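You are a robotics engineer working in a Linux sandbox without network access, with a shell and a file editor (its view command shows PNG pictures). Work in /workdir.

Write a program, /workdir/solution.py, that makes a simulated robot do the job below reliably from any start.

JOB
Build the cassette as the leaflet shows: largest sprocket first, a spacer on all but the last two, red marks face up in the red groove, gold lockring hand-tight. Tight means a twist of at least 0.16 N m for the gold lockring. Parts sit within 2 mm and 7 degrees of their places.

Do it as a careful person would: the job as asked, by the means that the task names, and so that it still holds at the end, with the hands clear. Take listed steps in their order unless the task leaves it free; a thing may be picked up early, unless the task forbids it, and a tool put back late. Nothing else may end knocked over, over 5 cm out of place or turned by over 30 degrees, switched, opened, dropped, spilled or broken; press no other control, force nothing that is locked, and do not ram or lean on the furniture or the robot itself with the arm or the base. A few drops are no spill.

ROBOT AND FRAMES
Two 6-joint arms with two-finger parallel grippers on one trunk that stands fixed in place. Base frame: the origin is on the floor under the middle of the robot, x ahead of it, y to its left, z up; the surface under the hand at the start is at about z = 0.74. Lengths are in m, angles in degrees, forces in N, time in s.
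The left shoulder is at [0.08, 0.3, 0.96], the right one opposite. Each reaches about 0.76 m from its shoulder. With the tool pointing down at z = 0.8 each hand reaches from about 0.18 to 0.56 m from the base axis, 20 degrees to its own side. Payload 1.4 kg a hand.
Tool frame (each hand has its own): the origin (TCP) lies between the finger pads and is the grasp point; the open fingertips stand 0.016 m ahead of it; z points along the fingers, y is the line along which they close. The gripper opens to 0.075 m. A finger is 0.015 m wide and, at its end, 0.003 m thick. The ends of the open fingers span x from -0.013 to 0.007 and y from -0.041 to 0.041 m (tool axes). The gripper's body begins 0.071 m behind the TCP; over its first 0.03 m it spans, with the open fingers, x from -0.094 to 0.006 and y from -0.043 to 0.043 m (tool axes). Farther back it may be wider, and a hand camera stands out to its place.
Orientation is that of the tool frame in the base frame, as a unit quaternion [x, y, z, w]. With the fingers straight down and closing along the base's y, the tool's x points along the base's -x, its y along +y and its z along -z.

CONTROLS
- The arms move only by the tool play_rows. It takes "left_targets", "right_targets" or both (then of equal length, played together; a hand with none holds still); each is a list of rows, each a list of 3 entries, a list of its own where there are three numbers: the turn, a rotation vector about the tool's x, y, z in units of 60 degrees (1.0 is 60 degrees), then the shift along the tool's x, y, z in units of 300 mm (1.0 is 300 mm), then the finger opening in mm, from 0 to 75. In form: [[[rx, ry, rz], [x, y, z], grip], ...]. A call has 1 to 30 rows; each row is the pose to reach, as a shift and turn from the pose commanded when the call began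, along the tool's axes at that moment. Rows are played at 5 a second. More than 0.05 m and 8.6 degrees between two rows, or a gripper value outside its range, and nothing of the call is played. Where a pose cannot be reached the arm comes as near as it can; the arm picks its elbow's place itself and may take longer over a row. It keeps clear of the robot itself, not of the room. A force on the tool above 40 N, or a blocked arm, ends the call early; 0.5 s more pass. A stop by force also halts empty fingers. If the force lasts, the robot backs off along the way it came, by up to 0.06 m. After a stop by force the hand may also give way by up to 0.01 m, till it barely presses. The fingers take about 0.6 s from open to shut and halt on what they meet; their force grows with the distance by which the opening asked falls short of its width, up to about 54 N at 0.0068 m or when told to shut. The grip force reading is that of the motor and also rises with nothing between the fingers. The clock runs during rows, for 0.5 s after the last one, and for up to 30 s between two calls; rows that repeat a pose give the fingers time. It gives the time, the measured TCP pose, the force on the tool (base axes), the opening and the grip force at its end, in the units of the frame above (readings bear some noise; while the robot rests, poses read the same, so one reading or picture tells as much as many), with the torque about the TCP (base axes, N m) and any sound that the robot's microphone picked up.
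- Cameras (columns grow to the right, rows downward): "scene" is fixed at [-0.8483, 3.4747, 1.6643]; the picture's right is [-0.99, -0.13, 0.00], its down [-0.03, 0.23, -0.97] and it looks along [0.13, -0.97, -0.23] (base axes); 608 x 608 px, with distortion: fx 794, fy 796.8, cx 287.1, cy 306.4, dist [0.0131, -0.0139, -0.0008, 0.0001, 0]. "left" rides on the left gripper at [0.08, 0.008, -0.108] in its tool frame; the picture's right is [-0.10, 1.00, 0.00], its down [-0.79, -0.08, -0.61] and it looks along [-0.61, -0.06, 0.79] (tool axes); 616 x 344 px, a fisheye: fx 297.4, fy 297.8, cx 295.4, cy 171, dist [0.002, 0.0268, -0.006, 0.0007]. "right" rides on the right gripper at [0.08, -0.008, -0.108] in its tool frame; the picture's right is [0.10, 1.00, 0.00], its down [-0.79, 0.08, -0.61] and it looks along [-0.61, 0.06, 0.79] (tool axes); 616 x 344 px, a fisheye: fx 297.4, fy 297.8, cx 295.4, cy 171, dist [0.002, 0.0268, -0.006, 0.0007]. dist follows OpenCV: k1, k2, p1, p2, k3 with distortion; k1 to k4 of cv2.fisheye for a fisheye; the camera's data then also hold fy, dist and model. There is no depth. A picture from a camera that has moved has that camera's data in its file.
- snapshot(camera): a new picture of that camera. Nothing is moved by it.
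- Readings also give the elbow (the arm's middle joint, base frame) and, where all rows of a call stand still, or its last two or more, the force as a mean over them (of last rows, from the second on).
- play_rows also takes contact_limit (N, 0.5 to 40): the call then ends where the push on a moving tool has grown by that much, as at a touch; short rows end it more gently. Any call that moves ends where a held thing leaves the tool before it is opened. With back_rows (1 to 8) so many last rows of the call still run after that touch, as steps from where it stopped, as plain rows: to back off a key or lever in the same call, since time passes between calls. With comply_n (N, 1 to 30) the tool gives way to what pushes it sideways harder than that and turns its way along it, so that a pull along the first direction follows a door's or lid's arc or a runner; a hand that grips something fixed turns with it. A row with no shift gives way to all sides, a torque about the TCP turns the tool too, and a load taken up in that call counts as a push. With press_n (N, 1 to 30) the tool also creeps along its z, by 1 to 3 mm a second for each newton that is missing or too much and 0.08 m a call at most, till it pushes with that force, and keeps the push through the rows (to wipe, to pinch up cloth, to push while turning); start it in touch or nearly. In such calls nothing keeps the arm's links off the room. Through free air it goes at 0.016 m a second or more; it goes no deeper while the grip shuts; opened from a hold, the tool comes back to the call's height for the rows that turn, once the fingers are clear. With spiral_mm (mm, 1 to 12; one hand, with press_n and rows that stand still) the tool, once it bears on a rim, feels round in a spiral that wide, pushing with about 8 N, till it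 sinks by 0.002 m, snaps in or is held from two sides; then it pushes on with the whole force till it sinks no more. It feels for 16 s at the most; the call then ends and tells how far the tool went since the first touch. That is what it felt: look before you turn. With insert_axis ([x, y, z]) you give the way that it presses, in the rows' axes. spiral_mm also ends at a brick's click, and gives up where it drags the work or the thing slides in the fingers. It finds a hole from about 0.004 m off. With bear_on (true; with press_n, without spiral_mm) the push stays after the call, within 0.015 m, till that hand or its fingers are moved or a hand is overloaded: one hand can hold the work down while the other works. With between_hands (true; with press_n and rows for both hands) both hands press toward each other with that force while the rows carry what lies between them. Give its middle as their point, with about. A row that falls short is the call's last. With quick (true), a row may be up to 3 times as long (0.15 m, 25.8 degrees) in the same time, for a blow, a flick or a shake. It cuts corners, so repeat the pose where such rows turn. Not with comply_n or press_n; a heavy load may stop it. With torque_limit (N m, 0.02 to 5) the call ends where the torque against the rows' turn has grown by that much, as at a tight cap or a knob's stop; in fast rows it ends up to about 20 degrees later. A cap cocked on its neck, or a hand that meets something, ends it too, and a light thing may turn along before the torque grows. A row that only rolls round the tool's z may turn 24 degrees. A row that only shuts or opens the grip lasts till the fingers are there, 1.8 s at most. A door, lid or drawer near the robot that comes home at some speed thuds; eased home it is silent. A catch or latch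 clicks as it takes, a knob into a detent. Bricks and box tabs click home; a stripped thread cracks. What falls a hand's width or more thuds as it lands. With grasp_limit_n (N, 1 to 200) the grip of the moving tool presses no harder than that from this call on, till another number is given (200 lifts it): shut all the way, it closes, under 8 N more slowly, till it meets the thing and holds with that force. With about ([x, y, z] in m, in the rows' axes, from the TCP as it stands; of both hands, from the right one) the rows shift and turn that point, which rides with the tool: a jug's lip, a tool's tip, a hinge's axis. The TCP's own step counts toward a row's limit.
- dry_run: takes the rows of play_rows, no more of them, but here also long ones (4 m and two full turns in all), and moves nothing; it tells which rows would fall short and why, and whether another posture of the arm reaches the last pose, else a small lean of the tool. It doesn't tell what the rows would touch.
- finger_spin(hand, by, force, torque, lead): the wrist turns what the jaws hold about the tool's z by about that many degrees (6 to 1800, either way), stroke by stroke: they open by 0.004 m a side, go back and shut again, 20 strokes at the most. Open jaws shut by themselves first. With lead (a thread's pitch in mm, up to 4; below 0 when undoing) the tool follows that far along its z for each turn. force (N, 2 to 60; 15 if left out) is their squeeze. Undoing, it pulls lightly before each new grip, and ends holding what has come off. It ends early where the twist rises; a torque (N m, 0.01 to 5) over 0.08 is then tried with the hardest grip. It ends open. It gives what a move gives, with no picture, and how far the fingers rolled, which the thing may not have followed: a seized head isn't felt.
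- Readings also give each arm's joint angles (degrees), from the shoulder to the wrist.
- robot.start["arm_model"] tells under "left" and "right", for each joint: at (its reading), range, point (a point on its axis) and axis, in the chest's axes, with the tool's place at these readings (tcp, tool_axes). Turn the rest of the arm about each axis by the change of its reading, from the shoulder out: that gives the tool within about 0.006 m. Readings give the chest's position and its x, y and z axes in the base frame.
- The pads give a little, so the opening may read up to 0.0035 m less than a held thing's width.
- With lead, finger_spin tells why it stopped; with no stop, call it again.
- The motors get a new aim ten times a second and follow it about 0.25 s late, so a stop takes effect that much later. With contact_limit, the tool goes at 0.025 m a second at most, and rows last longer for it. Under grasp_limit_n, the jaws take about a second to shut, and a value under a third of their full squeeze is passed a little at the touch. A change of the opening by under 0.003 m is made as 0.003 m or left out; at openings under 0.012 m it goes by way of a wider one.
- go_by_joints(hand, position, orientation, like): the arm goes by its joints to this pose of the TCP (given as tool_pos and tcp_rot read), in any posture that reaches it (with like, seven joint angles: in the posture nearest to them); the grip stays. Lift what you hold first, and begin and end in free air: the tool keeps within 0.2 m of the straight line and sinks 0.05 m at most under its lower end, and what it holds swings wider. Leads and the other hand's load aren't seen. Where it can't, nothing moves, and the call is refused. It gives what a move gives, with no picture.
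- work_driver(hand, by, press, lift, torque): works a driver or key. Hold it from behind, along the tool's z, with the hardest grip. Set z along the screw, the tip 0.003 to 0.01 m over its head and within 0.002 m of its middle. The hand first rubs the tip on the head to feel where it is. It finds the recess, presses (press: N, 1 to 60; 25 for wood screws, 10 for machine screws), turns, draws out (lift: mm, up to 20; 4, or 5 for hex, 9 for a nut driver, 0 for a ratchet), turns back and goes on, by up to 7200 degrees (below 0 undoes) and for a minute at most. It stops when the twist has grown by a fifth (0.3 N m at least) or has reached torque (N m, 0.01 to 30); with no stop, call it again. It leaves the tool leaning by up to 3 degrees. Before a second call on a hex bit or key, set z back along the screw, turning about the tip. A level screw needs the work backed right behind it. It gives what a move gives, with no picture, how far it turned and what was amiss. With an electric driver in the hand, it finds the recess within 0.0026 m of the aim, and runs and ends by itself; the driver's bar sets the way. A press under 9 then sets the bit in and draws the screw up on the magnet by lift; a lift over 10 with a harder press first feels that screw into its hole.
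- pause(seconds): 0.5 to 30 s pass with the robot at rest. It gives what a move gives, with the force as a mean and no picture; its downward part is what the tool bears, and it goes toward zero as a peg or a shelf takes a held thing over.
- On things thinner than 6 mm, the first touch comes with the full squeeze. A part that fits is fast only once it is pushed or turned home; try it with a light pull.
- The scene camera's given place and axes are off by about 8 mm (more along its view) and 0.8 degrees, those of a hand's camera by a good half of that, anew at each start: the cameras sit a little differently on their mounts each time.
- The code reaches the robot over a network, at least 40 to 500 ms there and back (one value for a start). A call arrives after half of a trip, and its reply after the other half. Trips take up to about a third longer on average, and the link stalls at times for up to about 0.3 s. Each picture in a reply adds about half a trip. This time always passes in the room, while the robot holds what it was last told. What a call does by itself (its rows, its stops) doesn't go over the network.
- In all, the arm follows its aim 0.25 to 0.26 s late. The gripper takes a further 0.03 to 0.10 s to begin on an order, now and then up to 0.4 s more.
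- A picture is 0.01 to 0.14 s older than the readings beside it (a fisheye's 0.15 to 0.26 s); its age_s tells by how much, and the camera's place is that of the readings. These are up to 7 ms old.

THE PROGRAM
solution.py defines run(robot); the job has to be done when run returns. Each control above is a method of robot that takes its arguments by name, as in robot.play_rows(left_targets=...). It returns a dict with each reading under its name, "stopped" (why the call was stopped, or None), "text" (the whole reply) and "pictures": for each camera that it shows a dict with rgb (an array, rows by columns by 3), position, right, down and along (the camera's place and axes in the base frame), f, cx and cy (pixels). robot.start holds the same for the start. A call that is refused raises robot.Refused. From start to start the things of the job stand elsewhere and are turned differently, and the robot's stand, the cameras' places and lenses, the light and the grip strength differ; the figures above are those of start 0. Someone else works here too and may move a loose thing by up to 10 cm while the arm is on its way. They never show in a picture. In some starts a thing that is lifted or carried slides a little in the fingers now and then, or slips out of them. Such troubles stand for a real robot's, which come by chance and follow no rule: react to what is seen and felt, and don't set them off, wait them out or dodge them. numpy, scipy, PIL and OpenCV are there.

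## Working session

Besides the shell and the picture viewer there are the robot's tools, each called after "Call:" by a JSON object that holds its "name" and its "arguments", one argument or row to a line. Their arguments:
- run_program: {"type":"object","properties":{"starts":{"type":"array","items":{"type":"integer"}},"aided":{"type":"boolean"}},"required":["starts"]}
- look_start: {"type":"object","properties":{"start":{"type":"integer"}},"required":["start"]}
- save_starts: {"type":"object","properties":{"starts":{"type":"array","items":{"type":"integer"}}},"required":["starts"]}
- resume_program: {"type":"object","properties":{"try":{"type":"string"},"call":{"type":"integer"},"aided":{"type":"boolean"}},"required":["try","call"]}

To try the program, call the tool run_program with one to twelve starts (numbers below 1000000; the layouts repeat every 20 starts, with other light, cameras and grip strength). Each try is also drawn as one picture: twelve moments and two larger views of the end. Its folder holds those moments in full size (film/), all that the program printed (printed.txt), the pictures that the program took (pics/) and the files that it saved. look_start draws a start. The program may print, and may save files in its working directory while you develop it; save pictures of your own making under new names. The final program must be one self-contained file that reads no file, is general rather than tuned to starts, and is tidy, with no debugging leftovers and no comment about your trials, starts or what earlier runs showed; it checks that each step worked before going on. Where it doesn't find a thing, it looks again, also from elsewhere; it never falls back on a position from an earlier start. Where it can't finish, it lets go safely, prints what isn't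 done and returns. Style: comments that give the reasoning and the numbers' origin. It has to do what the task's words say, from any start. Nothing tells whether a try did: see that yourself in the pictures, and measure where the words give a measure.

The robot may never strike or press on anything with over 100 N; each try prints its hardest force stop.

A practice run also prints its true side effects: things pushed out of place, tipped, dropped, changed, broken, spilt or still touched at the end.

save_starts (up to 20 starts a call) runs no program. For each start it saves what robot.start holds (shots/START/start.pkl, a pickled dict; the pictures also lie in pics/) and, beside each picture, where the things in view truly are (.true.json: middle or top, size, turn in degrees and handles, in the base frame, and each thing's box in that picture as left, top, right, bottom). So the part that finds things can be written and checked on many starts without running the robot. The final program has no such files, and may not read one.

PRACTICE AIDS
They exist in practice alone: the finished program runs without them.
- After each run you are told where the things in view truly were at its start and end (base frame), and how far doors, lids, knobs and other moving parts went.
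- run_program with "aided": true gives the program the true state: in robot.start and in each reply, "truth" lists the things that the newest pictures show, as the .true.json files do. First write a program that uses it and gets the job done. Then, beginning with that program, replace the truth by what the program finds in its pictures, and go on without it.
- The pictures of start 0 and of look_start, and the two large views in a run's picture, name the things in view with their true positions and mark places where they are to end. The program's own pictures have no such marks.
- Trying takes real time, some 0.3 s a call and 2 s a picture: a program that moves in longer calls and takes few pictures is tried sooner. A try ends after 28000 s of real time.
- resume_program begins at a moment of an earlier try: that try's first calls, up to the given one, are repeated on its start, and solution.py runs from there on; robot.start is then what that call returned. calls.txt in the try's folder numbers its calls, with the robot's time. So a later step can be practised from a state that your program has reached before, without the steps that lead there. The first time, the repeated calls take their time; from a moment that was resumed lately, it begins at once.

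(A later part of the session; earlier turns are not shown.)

```bash
cd /workdir; diff dev/solution_034.py solution.py | cut -c1-160 | head -170
```

```text
108a109
> BOARD_LOW, BOARD_HIGH = np.array([-205, -325]), np.array([95, 325])        # its corners, from the hub's axis
1215a1217
>         self.fumbled = False        # whether the last try at picking it up off the board failed
2025a2028,2032
> def whiteness(picture, face):
>     """A ring's lightness over the board's: 0.3 for a spacer, up to 1 where it gleams, 2 for the foot of an empty peg."""
>     return lightness(picture, face, SPACER_MIDDLE) / max(lightness(picture, face, SPACER_RADIUS + 5), 1)
> 
> 
2029c2036
<     corners = (-225, -350), (135, 350)          # the board is 300 by 650 mm; a part may hang over its edge
---
>     corners = BOARD_LOW - (20, 25), BOARD_HIGH + (40, 25)       # a part may hang over the edge
2038,2039d2044
<     # What lies in line with a thing of the same look, or with the stack, is that thing.
<     sights, fresh = lookalikes(bench, part) - eye, []
2041a2047,2048
>         """What lies in line with a thing of the same look, or with the stack, is that thing."""
>         sights = lookalikes(bench, part, dark=not part.teeth and whiteness(picture, guess) < 0.6) - eye
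2043a2051
>     fresh = []
2051c2059
< def lookalikes(bench, part):
---
> def lookalikes(bench, part, dark):
2054c2062,2064
<         return placed(board.hub, board.pegs + [board.lockring, (0, 0, bench.top)])
---
>         # An empty peg has a spacer's outline, but it isn't dark.
>         pegs = bench.spacers + board.pegs[SPACERS:] if dark else board.pegs
>         return placed(board.hub, pegs + [board.lockring, (0, 0, bench.top)])
2071,2073c2081,2083
<         # Neither the white foot of an empty peg nor a spacer on its own peg is the lost one.
<         on_peg = any(norm((placed(bench.board.hub, peg) - face[:3, 3])[:2]) < 25 for peg in bench.spacers + [part.peg])
<         if on_peg or lightness(picture, face, SPACER_MIDDLE) > 1.1 * lightness(picture, face, SPACER_RADIUS + 5):
---
>         own, *others = norm((placed(bench.board.hub, [part.peg] + bench.spacers) - face[:3, 3])[:, :2], axis=1)
>         # Back over its own peg it may sit there or be cocked, so the pick from the peg has every other try.
>         if own < 8 and part.mishaps % 2 or min(others, default=99) < 25 or whiteness(picture, face) > 1.1:
2201c2211
<     """The arm and the hold for a lying part that have most room and leave the shortest way to a grip for the hub."""
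---
>     """Room, arm and hold for a lying part: with most room, and the shortest way on to a grip for the hub."""
2224c2234,2281
<             options.append((2 * min(room, 12) + max(prospect, -25) - 60 * slant + chance, arm, hold))
---
>             options.append((2 * min(room, 12) + max(prospect, -25) - 60 * slant + chance, room, arm, hold))
>     return max(options, key=lambda option: option[0], default=(0, 0, None, None))[1:]
> 
> 
> def room_round(bench, part, places, height):
>     """For a part that lies flat at each of these places: its distances from the two nearest things, up to that height."""
>     rises = np.linspace(2, height, 10)[:, None] * UP
>     gaps = bench.room.from_boxes((places[..., None, :] + rises, np.full(len(rises), part.radius)))
>     return np.sort(np.delete(gaps, list(bench.room.boxes).index("board"), -1), -1)[..., :2]
> 
> 
> def ways_out(bench, part, start):
>     """Straight ways over the board that lead a part to more room, and the merit of each."""
>     ways = np.array([length * level(bearing) for length in (20, 35, 50, 70, 100) for bearing in range(0, 360, 15)])
>     # Led by its bore, the part swings round what stands up to 10 mm in its way, but it would wedge between two things.
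>     beside = np.minimum(room_round(bench, part, start + np.linspace(0, 1, 15)[:, None, None] * ways, 10), 10).sum(-1)
>     # A hand needs room up to the height of the stack, and no more than 20 mm of it.
>     height = bench.board.hub[2, 3] - BODY_LENGTH - start[2]
>     gains = np.minimum(room_round(bench, part, start + ways, height)[:, 0], 20) - room_round(bench, part, start, height)[0]
>     ends = placed(inverse(bench.board.hub), start + ways)[:, :2]
>     on_board = ((ends > BOARD_LOW + 20) & (ends < BOARD_HIGH - 20)).all(1)
>     good = on_board & (gains > 6) & (beside.min(0) > np.minimum(beside[0], 0) - 1.5)
>     return sorted(zip((gains - norm(ways, axis=1) / 10)[good], ways[good]), key=lambda entry: -entry[0])
> 
> 
> def drag(bench, part, where):
>     """Put the shut fingertips into a lying part's bore and draw it to more room. Tells whether there was a way."""
>     random, middle = bench.room.random, placed(where, -part.thickness / 2 * UP)
>     start, normal = np.r_[middle[:2], bench.floor()[2, 3]], where[:3, 2] * np.sign(where[2, 2])
>     ways, options = ways_out(bench, part, start)[:8], []
>     for arm in bench.arms.values() if ways else ():
>         others = spheres(bench.other(arm), bench.other(arm).joints)
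>         for _ in range(600):
>             merit, way = ways[random.integers(len(ways))]
>             tool = hand_pose((0, 0, 0), *random.uniform((-120, 35, -110), (120, 90, 110)))
>             if tool[:3, 2] @ normal > -0.55 or tool[:3, 2] @ unit(start - arm.points[0]) < 0.2:
>                 continue
>             # The tips go down to the board, but into the narrow lockring only as deep as its flange.
>             corners = placed(tool, [(x, y, TIP_Z) for x in (-8, PAD_CORNER[0]) for y in (-3, 3)])
>             low = moved(tool, start + max(part.thickness - FLANGE, 0) * UP - np.r_[corners[:, :2].mean(0), corners[:, 2].min()])
>             # They begin a little ahead of the middle, if need be on top of the peg that the part rests on,
>             # and have to cross 12 mm of the bore before they take the part along.
>             rise, ahead = random.choice((0, PEG_HEIGHT + 3)), unit(way)
>             tool, end = moved(low, 5 * ahead + rise * UP), moved(low, way + 12 * ahead)
>             steps = [moved(tool, 22 * UP) @ pose(-25 * UP), moved(tool, 22 * UP), tool, moved(end, 22 * UP), end]
>             room = leeway(bench, arm, np.eye(4), Hold(steps, tool, None, 0, None, None, False, True), others)
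>             if room > 2:
>                 options.append((2 * min(room, 12) + merit - rise, arm, steps, way))
2226,2228c2283,2295
<         raise Trouble(f"the {part.name} lies where no hand can take it")
<     _, arm, hold = max(options, key=lambda option: option[0])
<     return arm, hold
---
>         return False
>     _, arm, (entry, above, tool, _, end), way = max(options, key=lambda option: option[0])
>     arm.grip = 0
>     bench.go(arm, entry, 12)
>     arm.slide(arm.led(above))
>     arm.land(tool, UP)
>     # The board itself begins to slide at about 14 N.
>     down = moved(tool, (end[2, 3] - tool[2, 3]) * UP + 4 * unit(way))
>     arm.try_slide(*[arm.led(moved(step, -2 * UP)) for step in (down, end)], speed=4, contact_limit=9)
>     part.lost_at = middle + way
>     out = moved(arm.true(), 22 * UP - 6 * unit(way))
>     arm.slide(out, out @ pose(-25 * UP), speed=6)
>     return True
2234c2301,2310
<     arm, hold = best_hold(bench, part, where)
---
>     room, arm, hold = best_hold(bench, part, where)
>     # The arms' places are good to some 5 mm, so a hold with less room is a last resort. So is one on a spacer
>     # that rests on something, since a smooth ring looks alike whether it leans toward the camera or away.
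>     resting = part.name == "spacer" and room_round(bench, part, np.r_[where[:2, 3], bench.floor()[2, 3]], 10)[0] < -3
>     if (room < 5 or resting or part.fumbled) and drag(bench, part, where):
>         part.fumbled = False
>         raise Trouble(f"the {part.name} had to be drawn into the open")
>     if hold is None:
>         raise Trouble(f"the {part.name} lies where no hand can take it")
>     part.fumbled = True
2248a2325
>     part.fumbled = False
2349c2426
< ATTEMPTS = 20                       # for each part; a fallen one may need several to be picked up and passed on
---
> ATTEMPTS = 30                       # for each part; a fallen one may need ten to be drawn out, picked up and passed on
```

Call:
{"name": "run_program", "arguments": {
  "starts": [127,128,129,130,131,132,133,134,135,136,137,138],
  "aided": false
}}

```text
start 127: the program ran to its end; ended at 1725 s after 672 calls; force stops 0; side effects: none; picture: runs/038_start127/film.png
truly, at the start (base frame, m): thirty-two-tooth sprocket middle [0.536, 0.215, 0.822], turned -90.0 degrees; cassette spacer middle [0.346, 0.092, 0.763], turned -90.0 degrees; twenty-eight-tooth sprocket middle [0.516, -0.275, 0.814], turned -90.0 degrees; cassette spacer middle [0.421, 0.092, 0.763], turned -90.0 degrees; twenty-four-tooth sprocket middle [0.466, 0.215, 0.806], turned -90.0 degrees; cassette spacer middle [0.496, 0.092, 0.763], turned -90.0 degrees; twenty-one-tooth sprocket middle [0.436, -0.275, 0.8], turned -90.0 degrees; cassette spacer middle [0.346, -0.152, 0.763], turned -90.0 degrees; eighteen-tooth sprocket middle [0.401, 0.214, 0.795], turned -90.0 degrees; cassette spacer middle [0.421, -0.152, 0.763], turned -90.0 degrees; sixteen-tooth sprocket middle [0.361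, -0.277, 0.791], turned -90.0 degrees; cassette spacer middle [0.496, -0.152, 0.763], turned -90.0 degrees; fourteen-tooth sprocket middle [0.341, 0.213, 0.787], turned -90.0 degrees; twelve-tooth sprocket middle [0.356, 0.012, 0.764], turned -90.0 degrees; gold lockring middle [0.356, -0.072, 0.764], turned -90.0 degrees; red t-shirt middle [0.458, -0.576, 0.77], its own corners (two of the hem, then the upper outer ends) [[0.551, -0.503, 0.743], [0.414, -0.539, 0.742], [0.418, -0.559, 0.754], [0.541, -0.587, 0.741]], the middle of its top edge [0.398, -0.611, 0.745], 19% lying open
truly, at the end (base frame, m): thirty-two-tooth sprocket middle [0.501, -0.03, 0.885], turned 90.0 degrees; twenty-eight-tooth sprocket middle [0.501, -0.03, 0.89], turned 90.0 degrees; twenty-four-tooth sprocket middle [0.501, -0.03, 0.894], turned 90.0 degrees; twenty-one-tooth sprocket middle [0.501, -0.03, 0.899], turned 90.0 degrees; cassette spacer middle [0.501, -0.03, 0.892], turned -82.0 degrees; eighteen-tooth sprocket middle [0.501, -0.03, 0.904], turned 90.0 degrees; sixteen-tooth sprocket middle [0.501, -0.03, 0.908], turned 90.0 degrees; cassette spacer middle [0.501, -0.03, 0.911], turned -133.0 degrees; fourteen-tooth sprocket middle [0.501, -0.03, 0.913], turned 90.0 degrees; twelve-tooth sprocket middle [0.501, -0.03, 0.916], turned 90.0 degrees; gold lockring middle [0.501, -0.03, 0.918], turned -174.0 degrees; red t-shirt middle [0.458, -0.576, 0.77], its own corners (two of the hem, then the upper outer ends) [[0.551, -0.503, 0.743], [0.414, -0.539, 0.742], [0.418, -0.559, 0.754], [0.541, -0.587, 0.741]], the middle of its top edge [0.398, -0.611, 0.745], 19% lying open; hub stand middle [0.501, -0.03, 0.835], turned -90.0 degrees; cassette parts board middle [0.446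, -0.03, 0.758], turned -90.0 degrees
Trying again: the left hand was stopped: stopped in row 4 (left hand): the held thing left the tool; the commanded pose is now the measured one.
Trying again: the right hand was stopped on its way: stopped in row 28 (right hand): the held thing left the tool; the commanded pose is now the measured one.
Trying again: the right hand was stopped: stopped in row 5 (right hand): the held thing left the tool; the commanded pose is now the measured one.
The cassette is built and its lockring is tight.

start 128: the program ran to its end; ended at 1618 s after 631 calls; force stops 0; side effects: none; picture: runs/038_start128/film.png
truly, at the start (base frame, m): thirty-two-tooth sprocket middle [0.536, 0.265, 0.822], turned -90.0 degrees; cassette spacer middle [0.346, 0.142, 0.763], turned -90.0 degrees; twenty-eight-tooth sprocket middle [0.516, -0.225, 0.814], turned -90.0 degrees; cassette spacer middle [0.421, 0.142, 0.763], turned -90.0 degrees; twenty-four-tooth sprocket middle [0.466, 0.265, 0.806], turned -90.0 degrees; cassette spacer middle [0.496, 0.142, 0.763], turned -90.0 degrees; twenty-one-tooth sprocket middle [0.436, -0.225, 0.8], turned -90.0 degrees; cassette spacer middle [0.346, -0.102, 0.763], turned -90.0 degrees; eighteen-tooth sprocket middle [0.401, 0.264, 0.795], turned -90.0 degrees; cassette spacer middle [0.421, -0.102, 0.763], turned -90.0 degrees; sixteen-tooth sprocket middle [0.361, -0.227, 0.791], turned -90.0 degrees; cassette spacer middle [0.496, -0.102, 0.763], turned -90.0 degrees; fourteen-tooth sprocket middle [0.341, 0.263, 0.787], turned -90.0 degrees; twelve-tooth sprocket middle [0.356, 0.062, 0.764], turned -90.0 degrees; gold lockring middle [0.356, -0.022, 0.764], turned -90.0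 degrees; red t-shirt middle [0.458, -0.526, 0.77], its own corners (two of the hem, then the upper outer ends) [[0.551, -0.453, 0.743], [0.414, -0.489, 0.742], [0.418, -0.509, 0.754], [0.541, -0.537, 0.741]], the middle of its top edge [0.398, -0.561, 0.745], 19% lying open
truly, at the end (base frame, m): thirty-two-tooth sprocket middle [0.501, 0.02, 0.885], turned 90.0 degrees; twenty-eight-tooth sprocket middle [0.501, 0.02, 0.89], turned 90.0 degrees; twenty-four-tooth sprocket middle [0.501, 0.02, 0.894], turned 90.0 degrees; twenty-one-tooth sprocket middle [0.501, 0.02, 0.899], turned 90.0 degrees; eighteen-tooth sprocket middle [0.501, 0.02, 0.904], turned 90.0 degrees; sixteen-tooth sprocket middle [0.501, 0.02, 0.908], turned 90.0 degrees; cassette spacer middle [0.501, 0.02, 0.911], turned -128.0 degrees; fourteen-tooth sprocket middle [0.501, 0.02, 0.913], turned 90.0 degrees; twelve-tooth sprocket middle [0.501, 0.02, 0.916], turned 90.0 degrees; gold lockring middle [0.502, 0.02, 0.918], turned 169.0 degrees; red t-shirt middle [0.458, -0.526, 0.77], its own corners (two of the hem, then the upper outer ends) [[0.551, -0.453, 0.743], [0.414, -0.489, 0.742], [0.418, -0.509, 0.754], [0.541, -0.537, 0.741]], the middle of its top edge [0.398, -0.561, 0.745], 19% lying open; hub stand middle [0.502, 0.02, 0.835], turned -90.0 degrees; cassette parts board middle [0.446, 0.02, 0.758], turned -90.0 degrees
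The cassette is built and its lockring is tight.

start 129: the program ran to its end; ended at 1795 s after 708 calls; force stops 0; side effects: none; picture: runs/038_start129/film.png
truly, at the start (base frame, m): thirty-two-tooth sprocket middle [0.586, 0.215, 0.822], turned -90.0 degrees; cassette spacer middle [0.396, 0.092, 0.763], turned -90.0 degrees; twenty-eight-tooth sprocket middle [0.566, -0.275, 0.814], turned -90.0 degrees; cassette spacer middle [0.471, 0.092, 0.763], turned -90.0 degrees; twenty-four-tooth sprocket middle [0.516, 0.215, 0.806], turned -90.0 degrees; cassette spacer middle [0.546, 0.092, 0.763], turned -90.0 degrees; twenty-one-tooth sprocket middle [0.486, -0.275, 0.8], turned -90.0 degrees; cassette spacer middle [0.396, -0.152, 0.763], turned -90.0 degrees; eighteen-tooth sprocket middle [0.451, 0.214, 0.795], turned -90.0 degrees; cassette spacer middle [0.471, -0.152, 0.763], turned -90.0 degrees; sixteen-tooth sprocket middle [0.411, -0.277, 0.791], turned -90.0 degrees; cassette spacer middle [0.546, -0.152, 0.763], turned -90.0 degrees; fourteen-tooth sprocket middle [0.391, 0.213, 0.787], turned -90.0 degrees; twelve-tooth sprocket middle [0.406, 0.012, 0.764], turned -90.0 degrees; gold lockring middle [0.406, -0.072, 0.764], turned -90.0 degrees; red t-shirt middle [0.508, -0.576, 0.77], its own corners (two of the hem, then the upper outer ends) [[0.601, -0.503, 0.743], [0.464, -0.539, 0.742], [0.468, -0.559, 0.754], [0.591, -0.587, 0.741]], the middle of its top edge [0.448, -0.611, 0.745], 19% lying open
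truly, at the end (base frame, m): thirty-two-tooth sprocket middle [0.539, -0.028, 0.885], turned 90.0 degrees; twenty-eight-tooth sprocket middle [0.539, -0.028, 0.89], turned 89.0 degrees; twenty-four-tooth sprocket middle [0.539, -0.028, 0.894], turned 89.0 degrees; twenty-one-tooth sprocket middle [0.539, -0.028, 0.899], turned 89.0 degrees; eighteen-tooth sprocket middle [0.539, -0.028, 0.904], turned 89.0 degrees; sixteen-tooth sprocket middle [0.539, -0.028, 0.908], turned 89.0 degrees; cassette spacer middle [0.539, -0.028, 0.911], turned -131.0 degrees; fourteen-tooth sprocket middle [0.539, -0.028, 0.913], turned 89.0 degrees; twelve-tooth sprocket middle [0.539, -0.028, 0.916], turned 89.0 degrees; gold lockring middle [0.539, -0.028, 0.918], turned -176.0 degrees; red t-shirt middle [0.508, -0.576, 0.77], its own corners (two of the hem, then the upper outer ends) [[0.601, -0.503, 0.743], [0.464, -0.539, 0.742], [0.468, -0.559, 0.754], [0.591, -0.587, 0.741]], the middle of its top edge [0.448, -0.611, 0.745], 19% lying open; hub stand middle [0.539, -0.028, 0.835], turned -91.0 degrees; cassette parts board middle [0.485, -0.028, 0.758], turned -90.0 degrees
Trying again: the 21-tooth sprocket isn't seen on the stack.
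The cassette is built and its lockring is tight.

start 130: the program ran to its end; ended at 2059 s after 777 calls; force stops 0; side effects: none; picture: runs/038_start130/film.png
truly, at the start (base frame, m): thirty-two-tooth sprocket middle [0.536, 0.215, 0.822], turned -90.0 degrees; cassette spacer middle [0.346, 0.092, 0.763], turned -90.0 degrees; twenty-eight-tooth sprocket middle [0.516, -0.275, 0.814], turned -90.0 degrees; cassette spacer middle [0.421, 0.092, 0.763], turned -90.0 degrees; twenty-four-tooth sprocket middle [0.466, 0.215, 0.806], turned -90.0 degrees; cassette spacer middle [0.496, 0.092, 0.763], turned -90.0 degrees; twenty-one-tooth sprocket middle [0.436, -0.275, 0.8], turned -90.0 degrees; cassette spacer middle [0.346, -0.152, 0.763], turned -90.0 degrees; eighteen-tooth sprocket middle [0.401, 0.214, 0.795], turned -90.0 degrees; cassette spacer middle [0.421, -0.152, 0.763], turned -90.0 degrees; sixteen-tooth sprocket middle [0.361, -0.277, 0.791], turned -90.0 degrees; cassette spacer middle [0.496, -0.152, 0.763], turned -90.0 degrees; fourteen-tooth sprocket middle [0.341, 0.213, 0.787], turned -90.0 degrees; twelve-tooth sprocket middle [0.356, 0.012, 0.764], turned -90.0 degrees; gold lockring middle [0.356, -0.072, 0.764], turned -90.0 degrees; red t-shirt middle [0.458, -0.576, 0.77], its own corners (two of the hem, then the upper outer ends) [[0.551, -0.503, 0.743], [0.414, -0.539, 0.742], [0.418, -0.559, 0.754], [0.541, -0.587, 0.741]], the middle of its top edge [0.398, -0.611, 0.745], 19% lying open
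truly, at the end (base frame, m): thirty-two-tooth sprocket middle [0.501, -0.03, 0.885], turned 90.0 degrees; twenty-eight-tooth sprocket middle [0.501, -0.03, 0.89], turned 90.0 degrees; twenty-four-tooth sprocket middle [0.501, -0.03, 0.894], turned 90.0 degrees; twenty-one-tooth sprocket middle [0.501, -0.03, 0.899], turned 90.0 degrees; eighteen-tooth sprocket middle [0.501, -0.03, 0.904], turned 90.0 degrees; sixteen-tooth sprocket middle [0.501, -0.03, 0.908], turned 90.0 degrees; cassette spacer middle [0.501, -0.03, 0.911], turned -135.0 degrees; fourteen-tooth sprocket middle [0.501, -0.03, 0.913], turned 90.0 degrees; twelve-tooth sprocket middle [0.501, -0.03, 0.916], turned 90.0 degrees; gold lockring middle [0.501, -0.03, 0.918], turned -175.0 degrees; red t-shirt middle [0.458, -0.576, 0.77], its own corners (two of the hem, then the upper outer ends) [[0.551, -0.503, 0.743], [0.414, -0.539, 0.742], [0.418, -0.559, 0.754], [0.541, -0.587, 0.741]], the middle of its top edge [0.398, -0.611, 0.745], 19% lying open; hub stand middle [0.501, -0.03, 0.835], turned -90.0 degrees; cassette parts board middle [0.446, -0.03, 0.758], turned -90.0 degrees
Trying again: the spacer isn't seen on the stack.
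Trying again: the spacer isn't where it was thought to be.
Trying again: the spacer isn't in the fingers.
Trying again: the spacer isn't in the fingers.
Trying again: the left hand was stopped: stopped in row 6 (left hand): the held thing left the tool; the commanded pose is now the measured one.
Trying again: the spacer isn't in the fingers.
Trying again: the spacer doesn't come up with the fingers.
The cassette is built and its lockring is tight.

start 131: the program ran to its end; ended at 2573 s after 962 calls; force stops 0; side effects: none; picture: runs/038_start131/film.png
truly, at the start (base frame, m): thirty-two-tooth sprocket middle [0.586, 0.215, 0.822], turned -90.0 degrees; cassette spacer middle [0.396, 0.092, 0.763], turned -90.0 degrees; twenty-eight-tooth sprocket middle [0.566, -0.275, 0.814], turned -90.0 degrees; cassette spacer middle [0.471, 0.092, 0.763], turned -90.0 degrees; twenty-four-tooth sprocket middle [0.516, 0.215, 0.806], turned -90.0 degrees; cassette spacer middle [0.546, 0.092, 0.763], turned -90.0 degrees; twenty-one-tooth sprocket middle [0.486, -0.275, 0.8], turned -90.0 degrees; cassette spacer middle [0.396, -0.152, 0.763], turned -90.0 degrees; eighteen-tooth sprocket middle [0.451, 0.214, 0.795], turned -90.0 degrees; cassette spacer middle [0.471, -0.152, 0.763], turned -90.0 degrees; sixteen-tooth sprocket middle [0.411, -0.277, 0.791], turned -90.0 degrees; cassette spacer middle [0.546, -0.152, 0.763], turned -90.0 degrees; fourteen-tooth sprocket middle [0.391, 0.213, 0.787], turned -90.0 degrees; twelve-tooth sprocket middle [0.406, 0.012, 0.764], turned -90.0 degrees; gold lockring middle [0.406, -0.072, 0.764], turned -90.0 degrees; red t-shirt middle [0.508, -0.576, 0.77], its own corners (two of the hem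, then the upper outer ends) [[0.601, -0.503, 0.743], [0.464, -0.539, 0.742], [0.468, -0.559, 0.754], [0.591, -0.587, 0.741]], the middle of its top edge [0.448, -0.611, 0.745], 19% lying open
truly, at the end (base frame, m): thirty-two-tooth sprocket middle [0.541, -0.029, 0.885], turned 89.0 degrees; twenty-eight-tooth sprocket middle [0.54, -0.029, 0.89], turned 90.0 degrees; twenty-four-tooth sprocket middle [0.54, -0.029, 0.894], turned 90.0 degrees; twenty-one-tooth sprocket middle [0.54, -0.029, 0.899], turned 90.0 degrees; eighteen-tooth sprocket middle [0.54, -0.029, 0.904], turned 90.0 degrees; sixteen-tooth sprocket middle [0.541, -0.029, 0.908], turned 90.0 degrees; fourteen-tooth sprocket middle [0.54, -0.029, 0.913], turned 90.0 degrees; twelve-tooth sprocket middle [0.54, -0.029, 0.916], turned 90.0 degrees; gold lockring middle [0.541, -0.029, 0.918], turned -179.0 degrees; red t-shirt middle [0.508, -0.576, 0.77], its own corners (two of the hem, then the upper outer ends) [[0.601, -0.503, 0.743], [0.464, -0.539, 0.742], [0.468, -0.559, 0.754], [0.591, -0.587, 0.741]], the middle of its top edge [0.448, -0.611, 0.745], 19% lying open; hub stand middle [0.541, -0.029, 0.835], turned -90.0 degrees; cassette parts board middle [0.487, -0.029, 0.758], turned -90.0 degrees
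Trying again: the spacer isn't seen on the stack.
Trying again: the 28-tooth sprocket isn't seen on the stack.
Trying again: the left hand was stopped: stopped in row 5 (left hand): the held thing left the tool; the commanded pose is now the measured one.
Trying again: the spacer isn't on its peg.
Trying again: the spacer had to be drawn into the open.
Trying again: the spacer had to be drawn into the open.
Trying again: the spacer had to be drawn into the open.
Trying again: the spacer had to be drawn into the open.
Trying again: the spacer isn't in the fingers.
Trying again: the spacer had to be drawn into the open.
Trying again: the spacer had to be drawn into the open.
Trying again: the spacer had to be drawn into the open.
Trying again: the right hand was stopped: stopped in row 16 (right hand): the held thing left the tool; the commanded pose is now the measured one.
Trying again: the spacer had to be drawn into the open.
Trying again: the spacer isn't in the fingers.
Trying again: the spacer had to be drawn into the open.
The cassette is built and its lockring is tight.

start 132: the program ran to its end; ended at 1651 s after 616 calls; force stops 0; side effects: none; picture: runs/038_start132/film.png
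truly, at the start (base frame, m): thirty-two-tooth sprocket middle [0.536, 0.215, 0.822], turned -90.0 degrees; cassette spacer middle [0.346, 0.092, 0.763], turned -90.0 degrees; twenty-eight-tooth sprocket middle [0.516, -0.275, 0.814], turned -90.0 degrees; cassette spacer middle [0.421, 0.092, 0.763], turned -90.0 degrees; twenty-four-tooth sprocket middle [0.466, 0.215, 0.806], turned -90.0 degrees; cassette spacer middle [0.496, 0.092, 0.763], turned -90.0 degrees; twenty-one-tooth sprocket middle [0.436, -0.275, 0.8], turned -90.0 degrees; cassette spacer middle [0.346, -0.152, 0.763], turned -90.0 degrees; eighteen-tooth sprocket middle [0.401, 0.214, 0.795], turned -90.0 degrees; cassette spacer middle [0.421, -0.152, 0.763], turned -90.0 degrees; sixteen-tooth sprocket middle [0.361, -0.277, 0.791], turned -90.0 degrees; cassette spacer middle [0.496, -0.152, 0.763], turned -90.0 degrees; fourteen-tooth sprocket middle [0.341, 0.213, 0.787], turned -90.0 degrees; twelve-tooth sprocket middle [0.356, 0.012, 0.764], turned -90.0 degrees; gold lockring middle [0.356, -0.072, 0.764], turned -90.0 degrees; hub stand middle [0.501, -0.03, 0.835], turned -90.0 degrees
truly, at the end (base frame, m): thirty-two-tooth sprocket middle [0.501, -0.03, 0.885], turned 90.0 degrees; twenty-eight-tooth sprocket middle [0.501, -0.03, 0.89], turned 90.0 degrees; twenty-four-tooth sprocket middle [0.501, -0.03, 0.894], turned 90.0 degrees; twenty-one-tooth sprocket middle [0.501, -0.03, 0.899], turned 90.0 degrees; eighteen-tooth sprocket middle [0.501, -0.03, 0.904], turned 90.0 degrees; sixteen-tooth sprocket middle [0.501, -0.03, 0.908], turned 90.0 degrees; fourteen-tooth sprocket middle [0.501, -0.03, 0.913], turned 90.0 degrees; twelve-tooth sprocket middle [0.501, -0.03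, 0.916], turned 90.0 degrees; gold lockring middle [0.501, -0.03, 0.918], turned -160.0 degrees; red t-shirt middle [0.458, -0.576, 0.77], its own corners (two of the hem, then the upper outer ends) [[0.551, -0.503, 0.743], [0.414, -0.539, 0.742], [0.418, -0.559, 0.754], [0.541, -0.587, 0.741]], the middle of its top edge [0.398, -0.611, 0.745], 19% lying open; hub stand middle [0.501, -0.03, 0.835], turned -90.0 degrees; cassette parts board middle [0.446, -0.03, 0.758], turned -90.0 degrees
The cassette is built and its lockring is tight.

start 133: the program ran to its end; ended at 4776 s after 1452 calls; force stops 0; side effects: none; picture: runs/038_start133/film.png
truly, at the start (base frame, m): thirty-two-tooth sprocket middle [0.536, 0.215, 0.822], turned -90.0 degrees; cassette spacer middle [0.346, 0.092, 0.763], turned -90.0 degrees; twenty-eight-tooth sprocket middle [0.516, -0.275, 0.814], turned -90.0 degrees; cassette spacer middle [0.421, 0.092, 0.763], turned -90.0 degrees; twenty-four-tooth sprocket middle [0.466, 0.215, 0.806], turned -90.0 degrees; cassette spacer middle [0.496, 0.092, 0.763], turned -90.0 degrees; twenty-one-tooth sprocket middle [0.436, -0.275, 0.8], turned -90.0 degrees; cassette spacer middle [0.346, -0.152, 0.763], turned -90.0 degrees; eighteen-tooth sprocket middle [0.401, 0.214, 0.795], turned -90.0 degrees; cassette spacer middle [0.421, -0.152, 0.763], turned -90.0 degrees; sixteen-tooth sprocket middle [0.361, -0.277, 0.791], turned -90.0 degrees; cassette spacer middle [0.496, -0.152, 0.763], turned -90.0 degrees; fourteen-tooth sprocket middle [0.341, 0.213, 0.787], turned -90.0 degrees; twelve-tooth sprocket middle [0.356, 0.012, 0.764], turned -90.0 degrees; gold lockring middle [0.356, -0.072, 0.764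], turned -90.0 degrees; hub stand middle [0.501, -0.03, 0.835], turned -90.0 degrees
truly, at the end (base frame, m): thirty-two-tooth sprocket middle [0.501, -0.03, 0.885], turned 89.0 degrees; twenty-eight-tooth sprocket middle [0.501, -0.03, 0.89], turned 90.0 degrees; twenty-four-tooth sprocket middle [0.501, -0.03, 0.894], turned 90.0 degrees; twenty-one-tooth sprocket middle [0.501, -0.03, 0.899], turned 90.0 degrees; eighteen-tooth sprocket middle [0.501, -0.03, 0.904], turned 90.0 degrees; sixteen-tooth sprocket middle [0.501, -0.03, 0.908], turned 90.0 degrees; cassette spacer middle [0.496, -0.152, 0.763], turned -90.0 degrees; fourteen-tooth sprocket middle [0.341, 0.213, 0.787], turned -90.0 degrees; twelve-tooth sprocket middle [0.356, 0.012, 0.764], turned 88.0 degrees; gold lockring middle [0.356, -0.072, 0.764], turned -90.0 degrees; red t-shirt middle [0.458, -0.576, 0.77], its own corners (two of the hem, then the upper outer ends) [[0.551, -0.503, 0.743], [0.414, -0.539, 0.742], [0.418, -0.559, 0.754], [0.541, -0.587, 0.741]], the middle of its top edge [0.398, -0.611, 0.745], 19% lying open; hub stand middle [0.501, -0.03, 0.835], turned -90.0 degrees; cassette parts board middle [0.446, -0.03, 0.758], turned -90.0 degrees
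Trying again: the 28-tooth sprocket isn't seen on the stack.
Trying again: the 21-tooth sprocket isn't seen on the stack.
Trying again: the 16-tooth sprocket isn't seen on the stack.
Trying again: the 16-tooth sprocket isn't in its rack.
Trying again: the 16-tooth sprocket isn't in its rack.
Trying again: the 16-tooth sprocket isn't in its rack.
Trying again: the 16-tooth sprocket isn't in its rack.
Trying again: the 16-tooth sprocket isn't in its rack.
Trying again: the 16-tooth sprocket isn't in its rack.
Trying again: the 16-tooth sprocket isn't in its rack.
Trying again: the 16-tooth sprocket isn't in its rack.
Trying again: the 16-tooth sprocket isn't in its rack.
Trying again: the 16-tooth sprocket isn't in its rack.
Trying again: the 16-tooth sprocket isn't in its rack.
Trying again: the 16-tooth sprocket isn't in its rack.
Trying again: the 16-tooth sprocket isn't in its rack.
Trying again: the 16-tooth sprocket isn't in its rack.
Trying again: the 16-tooth sprocket isn't in its rack.
Trying again: the 16-tooth sprocket isn't in its rack.
Trying again: the 16-tooth sprocket isn't in its rack.
Trying again: the 16-tooth sprocket isn't in its rack.
Trying again: the 16-tooth sprocket isn't in its rack.
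Trying again: the 16-tooth sprocket isn't in its rack.
Trying again: the 16-tooth sprocket isn't in its rack.
Trying again: the 16-tooth sprocket isn't in its rack.
Trying again: the 16-tooth sprocket isn't in its rack.
Trying again: the 16-tooth sprocket isn't in its rack.
Trying again: the 16-tooth sprocket isn't in its rack.
Trying again: the 16-tooth sprocket isn't in its rack.
Trying again: the 16-tooth sprocket isn't in its rack.
Trying again: the 16-tooth sprocket isn't in its rack.
Trying again: the 16-tooth sprocket isn't in its rack.
Stopped: the 16-tooth sprocket couldn't be put on. Not done: the 16-tooth sprocket, its spacer, the 14-tooth sprocket, the smallest sprocket, the lockring.

start 134: the program ran to its end; ended at 2004 s after 669 calls; force stops 0; side effects: none; picture: runs/038_start134/film.png
truly, at the start (base frame, m): thirty-two-tooth sprocket middle [0.536, 0.215, 0.822], turned -90.0 degrees; cassette spacer middle [0.346, 0.092, 0.763], turned -90.0 degrees; twenty-eight-tooth sprocket middle [0.516, -0.275, 0.814], turned -90.0 degrees; cassette spacer middle [0.421, 0.092, 0.763], turned -90.0 degrees; twenty-four-tooth sprocket middle [0.466, 0.215, 0.806], turned -90.0 degrees; cassette spacer middle [0.496, 0.092, 0.763], turned -90.0 degrees; twenty-one-tooth sprocket middle [0.436, -0.275, 0.8], turned -90.0 degrees; cassette spacer middle [0.346, -0.152, 0.763], turned -90.0 degrees; eighteen-tooth sprocket middle [0.401, 0.214, 0.795], turned -90.0 degrees; cassette spacer middle [0.421, -0.152, 0.763], turned -90.0 degrees; sixteen-tooth sprocket middle [0.361, -0.277, 0.791], turned -90.0 degrees; cassette spacer middle [0.496, -0.152, 0.763], turned -90.0 degrees; fourteen-tooth sprocket middle [0.341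, 0.213, 0.787], turned -90.0 degrees; twelve-tooth sprocket middle [0.356, 0.012, 0.764], turned -90.0 degrees; gold lockring middle [0.356, -0.072, 0.764], turned -90.0 degrees; hub stand middle [0.501, -0.03, 0.835], turned -90.0 degrees
truly, at the end (base frame, m): thirty-two-tooth sprocket middle [0.501, -0.029, 0.885], turned 90.0 degrees; twenty-eight-tooth sprocket middle [0.501, -0.029, 0.89], turned 90.0 degrees; twenty-four-tooth sprocket middle [0.501, -0.029, 0.894], turned 90.0 degrees; twenty-one-tooth sprocket middle [0.501, -0.03, 0.899], turned 90.0 degrees; eighteen-tooth sprocket middle [0.501, -0.029, 0.904], turned 90.0 degrees; sixteen-tooth sprocket middle [0.501, -0.03, 0.908], turned 90.0 degrees; cassette spacer middle [0.501, -0.03, 0.911], turned -123.0 degrees; fourteen-tooth sprocket middle [0.501, -0.029, 0.913], turned 90.0 degrees; twelve-tooth sprocket middle [0.502, -0.03, 0.916], turned 90.0 degrees; gold lockring middle [0.501, -0.03, 0.918], turned -167.0 degrees; red t-shirt middle [0.458, -0.576, 0.77], its own corners (two of the hem, then the upper outer ends) [[0.551, -0.503, 0.743], [0.414, -0.539, 0.742], [0.418, -0.559, 0.754], [0.541, -0.587, 0.741]], the middle of its top edge [0.398, -0.611, 0.745], 19% lying open; hub stand middle [0.501, -0.03, 0.835], turned -90.0 degrees; cassette parts board middle [0.446, -0.03, 0.758], turned -90.0 degrees
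Trying again: the spacer isn't seen on the stack.
Trying again: the right hand was stopped: stopped in row 5 (right hand): the held thing left the tool; the commanded pose is now the measured one.
The cassette is built and its lockring is tight.

start 135: the program ran to its end; ended at 1767 s after 674 calls; force stops 0; side effects: none; picture: runs/038_start135/film.png
truly, at the start (base frame, m): thirty-two-tooth sprocket middle [0.536, 0.215, 0.822], turned -90.0 degrees; cassette spacer middle [0.346, 0.092, 0.763], turned -90.0 degrees; twenty-eight-tooth sprocket middle [0.516, -0.275, 0.814], turned -90.0 degrees; cassette spacer middle [0.421, 0.092, 0.763], turned -90.0 degrees; twenty-four-tooth sprocket middle [0.466, 0.215, 0.806], turned -90.0 degrees; cassette spacer middle [0.496, 0.092, 0.763], turned -90.0 degrees; twenty-one-tooth sprocket middle [0.436, -0.275, 0.8], turned -90.0 degrees; cassette spacer middle [0.346, -0.152, 0.763], turned -90.0 degrees; eighteen-tooth sprocket middle [0.401, 0.214, 0.795], turned -90.0 degrees; cassette spacer middle [0.421, -0.152, 0.763], turned -90.0 degrees; sixteen-tooth sprocket middle [0.361, -0.277, 0.791], turned -90.0 degrees; cassette spacer middle [0.496, -0.152, 0.763], turned -90.0 degrees; fourteen-tooth sprocket middle [0.341, 0.213, 0.787], turned -90.0 degrees; twelve-tooth sprocket middle [0.356, 0.012, 0.764], turned -90.0 degrees; gold lockring middle [0.356, -0.072, 0.764], turned -90.0 degrees; red t-shirt middle [0.458, -0.576, 0.77], its own corners (two of the hem, then the upper outer ends) [[0.551, -0.503, 0.743], [0.414, -0.539, 0.742], [0.418, -0.559, 0.754], [0.541, -0.587, 0.741]], the middle of its top edge [0.398, -0.611, 0.745], 19% lying open
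truly, at the end (base frame, m): thirty-two-tooth sprocket middle [0.501, -0.03, 0.885], turned 90.0 degrees; twenty-eight-tooth sprocket middle [0.501, -0.03, 0.89], turned 90.0 degrees; twenty-four-tooth sprocket middle [0.501, -0.03, 0.894], turned 90.0 degrees; twenty-one-tooth sprocket middle [0.501, -0.03, 0.899], turned 90.0 degrees; eighteen-tooth sprocket middle [0.501, -0.03, 0.904], turned 90.0 degrees; sixteen-tooth sprocket middle [0.501, -0.03, 0.908], turned 90.0 degrees; fourteen-tooth sprocket middle [0.501, -0.03, 0.913], turned 89.0 degrees; twelve-tooth sprocket middle [0.501, -0.03, 0.916], turned 89.0 degrees; gold lockring middle [0.501, -0.03, 0.918], turned -176.0 degrees; red t-shirt middle [0.458, -0.576, 0.77], its own corners (two of the hem, then the upper outer ends) [[0.551, -0.503, 0.743], [0.414, -0.539, 0.742], [0.418, -0.559, 0.754], [0.541, -0.587, 0.741]], the middle of its top edge [0.398, -0.611, 0.745], 19% lying open; hub stand middle [0.501, -0.03, 0.835], turned -90.0 degrees; cassette parts board middle [0.446, -0.03, 0.758], turned -90.0 degrees
Trying again: the 28-tooth sprocket isn't in its rack.
Trying again: the spacer isn't in the fingers.
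Trying again: the right hand was stopped: stopped in row 8 (right hand): the held thing left the tool; the commanded pose is now the measured one.
The cassette is built and its lockring is tight.

start 136: the program ran to its end; ended at 1668 s after 642 calls; force stops 0; side effects: none; picture: runs/038_start136/film.png
truly, at the start (base frame, m): thirty-two-tooth sprocket middle [0.536, 0.215, 0.822], turned -90.0 degrees; cassette spacer middle [0.346, 0.092, 0.763], turned -90.0 degrees; twenty-eight-tooth sprocket middle [0.516, -0.275, 0.814], turned -90.0 degrees; cassette spacer middle [0.421, 0.092, 0.763], turned -90.0 degrees; twenty-four-tooth sprocket middle [0.466, 0.215, 0.806], turned -90.0 degrees; cassette spacer middle [0.496, 0.092, 0.763], turned -90.0 degrees; twenty-one-tooth sprocket middle [0.436, -0.275, 0.8], turned -90.0 degrees; cassette spacer middle [0.346, -0.152, 0.763], turned -90.0 degrees; eighteen-tooth sprocket middle [0.401, 0.214, 0.795], turned -90.0 degrees; cassette spacer middle [0.421, -0.152, 0.763], turned -90.0 degrees; sixteen-tooth sprocket middle [0.361, -0.277, 0.791], turned -90.0 degrees; cassette spacer middle [0.496, -0.152, 0.763], turned -90.0 degrees; fourteen-tooth sprocket middle [0.341, 0.213, 0.787], turned -90.0 degrees; twelve-tooth sprocket middle [0.356, 0.012, 0.764], turned -90.0 degrees; gold lockring middle [0.356, -0.072, 0.764], turned -90.0 degrees; red t-shirt middle [0.458, -0.576, 0.77], its own corners (two of the hem, then the upper outer ends) [[0.551, -0.503, 0.743], [0.414, -0.539, 0.742], [0.418, -0.559, 0.754], [0.541, -0.587, 0.741]], the middle of its top edge [0.398, -0.611, 0.745], 19% lying open
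truly, at the end (base frame, m): thirty-two-tooth sprocket middle [0.501, -0.03, 0.885], turned 90.0 degrees; twenty-eight-tooth sprocket middle [0.501, -0.03, 0.89], turned 90.0 degrees; twenty-four-tooth sprocket middle [0.501, -0.03, 0.894], turned 90.0 degrees; twenty-one-tooth sprocket middle [0.501, -0.03, 0.899], turned 90.0 degrees; eighteen-tooth sprocket middle [0.501, -0.03, 0.904], turned 90.0 degrees; sixteen-tooth sprocket middle [0.501, -0.03, 0.908], turned 90.0 degrees; cassette spacer middle [0.501, -0.03, 0.911], turned -125.0 degrees; fourteen-tooth sprocket middle [0.501, -0.03, 0.913], turned 90.0 degrees; twelve-tooth sprocket middle [0.501, -0.03, 0.916], turned 90.0 degrees; gold lockring middle [0.501, -0.03, 0.918], turned 177.0 degrees; red t-shirt middle [0.458, -0.576, 0.77], its own corners (two of the hem, then the upper outer ends) [[0.551, -0.503, 0.743], [0.414, -0.539, 0.742], [0.418, -0.559, 0.754], [0.541, -0.587, 0.741]], the middle of its top edge [0.398, -0.611, 0.745], 19% lying open; hub stand middle [0.501, -0.03, 0.835], turned -90.0 degrees; cassette parts board middle [0.446, -0.03, 0.758], turned -90.0 degrees
The cassette is built and its lockring is tight.

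start 137: the program ran to its end; ended at 1558 s after 581 calls; force stops 0; side effects: none; picture: runs/038_start137/film.png
truly, at the start (base frame, m): thirty-two-tooth sprocket middle [0.536, 0.215, 0.822], turned -90.0 degrees; cassette spacer middle [0.346, 0.092, 0.763], turned -90.0 degrees; twenty-eight-tooth sprocket middle [0.516, -0.275, 0.814], turned -90.0 degrees; cassette spacer middle [0.421, 0.092, 0.763], turned -90.0 degrees; twenty-four-tooth sprocket middle [0.466, 0.215, 0.806], turned -90.0 degrees; cassette spacer middle [0.496, 0.092, 0.763], turned -90.0 degrees; twenty-one-tooth sprocket middle [0.436, -0.275, 0.8], turned -90.0 degrees; cassette spacer middle [0.346, -0.152, 0.763], turned -90.0 degrees; eighteen-tooth sprocket middle [0.401, 0.214, 0.795], turned -90.0 degrees; cassette spacer middle [0.421, -0.152, 0.763], turned -90.0 degrees; sixteen-tooth sprocket middle [0.361, -0.277, 0.791], turned -90.0 degrees; cassette spacer middle [0.496, -0.152, 0.763], turned -90.0 degrees; fourteen-tooth sprocket middle [0.341, 0.213, 0.787], turned -90.0 degrees; twelve-tooth sprocket middle [0.356, 0.012, 0.764], turned -90.0 degrees; gold lockring middle [0.356, -0.072, 0.764], turned -90.0 degrees; hub stand middle [0.501, -0.03, 0.835], turned -90.0 degrees
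truly, at the end (base frame, m): thirty-two-tooth sprocket middle [0.501, -0.03, 0.885], turned 90.0 degrees; twenty-eight-tooth sprocket middle [0.501, -0.03, 0.89], turned 90.0 degrees; twenty-four-tooth sprocket middle [0.501, -0.03, 0.894], turned 90.0 degrees; twenty-one-tooth sprocket middle [0.501, -0.03, 0.899], turned 90.0 degrees; eighteen-tooth sprocket middle [0.501, -0.03, 0.904], turned 90.0 degrees; sixteen-tooth sprocket middle [0.502, -0.03, 0.908], turned 90.0 degrees; fourteen-tooth sprocket middle [0.502, -0.03, 0.913], turned 90.0 degrees; twelve-tooth sprocket middle [0.502, -0.03, 0.916], turned 90.0 degrees; gold lockring middle [0.501, -0.03, 0.918], turned 176.0 degrees; red t-shirt middle [0.458, -0.576, 0.77], its own corners (two of the hem, then the upper outer ends) [[0.551, -0.503, 0.743], [0.414, -0.539, 0.742], [0.418, -0.559, 0.754], [0.541, -0.587, 0.741]], the middle of its top edge [0.398, -0.611, 0.745], 19% lying open; hub stand middle [0.501, -0.03, 0.835], turned -90.0 degrees; cassette parts board middle [0.446, -0.03, 0.758], turned -90.0 degrees
The cassette is built and its lockring is tight.

start 138: the program ran to its end; ended at 1651 s after 646 calls; force stops 0; side effects: none; picture: runs/038_start138/film.png
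truly, at the start (base frame, m): thirty-two-tooth sprocket middle [0.536, 0.215, 0.822], turned -90.0 degrees; cassette spacer middle [0.346, 0.092, 0.763], turned -90.0 degrees; twenty-eight-tooth sprocket middle [0.516, -0.275, 0.814], turned -90.0 degrees; cassette spacer middle [0.421, 0.092, 0.763], turned -90.0 degrees; twenty-four-tooth sprocket middle [0.466, 0.215, 0.806], turned -90.0 degrees; cassette spacer middle [0.496, 0.092, 0.763], turned -90.0 degrees; twenty-one-tooth sprocket middle [0.436, -0.275, 0.8], turned -90.0 degrees; cassette spacer middle [0.346, -0.152, 0.763], turned -90.0 degrees; eighteen-tooth sprocket middle [0.401, 0.214, 0.795], turned -90.0 degrees; cassette spacer middle [0.421, -0.152, 0.763], turned -90.0 degrees; sixteen-tooth sprocket middle [0.361, -0.277, 0.791], turned -90.0 degrees; cassette spacer middle [0.496, -0.152, 0.763], turned -90.0 degrees; fourteen-tooth sprocket middle [0.341, 0.213, 0.787], turned -90.0 degrees; twelve-tooth sprocket middle [0.356, 0.012, 0.764], turned -90.0 degrees; gold lockring middle [0.356, -0.072, 0.764], turned -90.0 degrees; hub stand middle [0.501, -0.03, 0.835], turned -90.0 degrees
truly, at the end (base frame, m): thirty-two-tooth sprocket middle [0.501, -0.03, 0.885], turned 90.0 degrees; twenty-eight-tooth sprocket middle [0.501, -0.03, 0.89], turned 90.0 degrees; twenty-four-tooth sprocket middle [0.501, -0.03, 0.894], turned 90.0 degrees; twenty-one-tooth sprocket middle [0.502, -0.03, 0.899], turned 90.0 degrees; eighteen-tooth sprocket middle [0.501, -0.03, 0.904], turned 90.0 degrees; sixteen-tooth sprocket middle [0.501, -0.03, 0.908], turned 91.0 degrees; fourteen-tooth sprocket middle [0.501, -0.03, 0.913], turned 90.0 degrees; twelve-tooth sprocket middle [0.501, -0.03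, 0.916], turned 90.0 degrees; gold lockring middle [0.502, -0.03, 0.918], turned -165.0 degrees; red t-shirt middle [0.458, -0.576, 0.77], its own corners (two of the hem, then the upper outer ends) [[0.551, -0.503, 0.743], [0.414, -0.539, 0.742], [0.418, -0.559, 0.754], [0.541, -0.587, 0.741]], the middle of its top edge [0.398, -0.611, 0.745], 19% lying open; hub stand middle [0.502, -0.03, 0.835], turned -90.0 degrees; cassette parts board middle [0.446, -0.03, 0.758], turned -90.0 degrees
The cassette is built and its lockring is tight.
```

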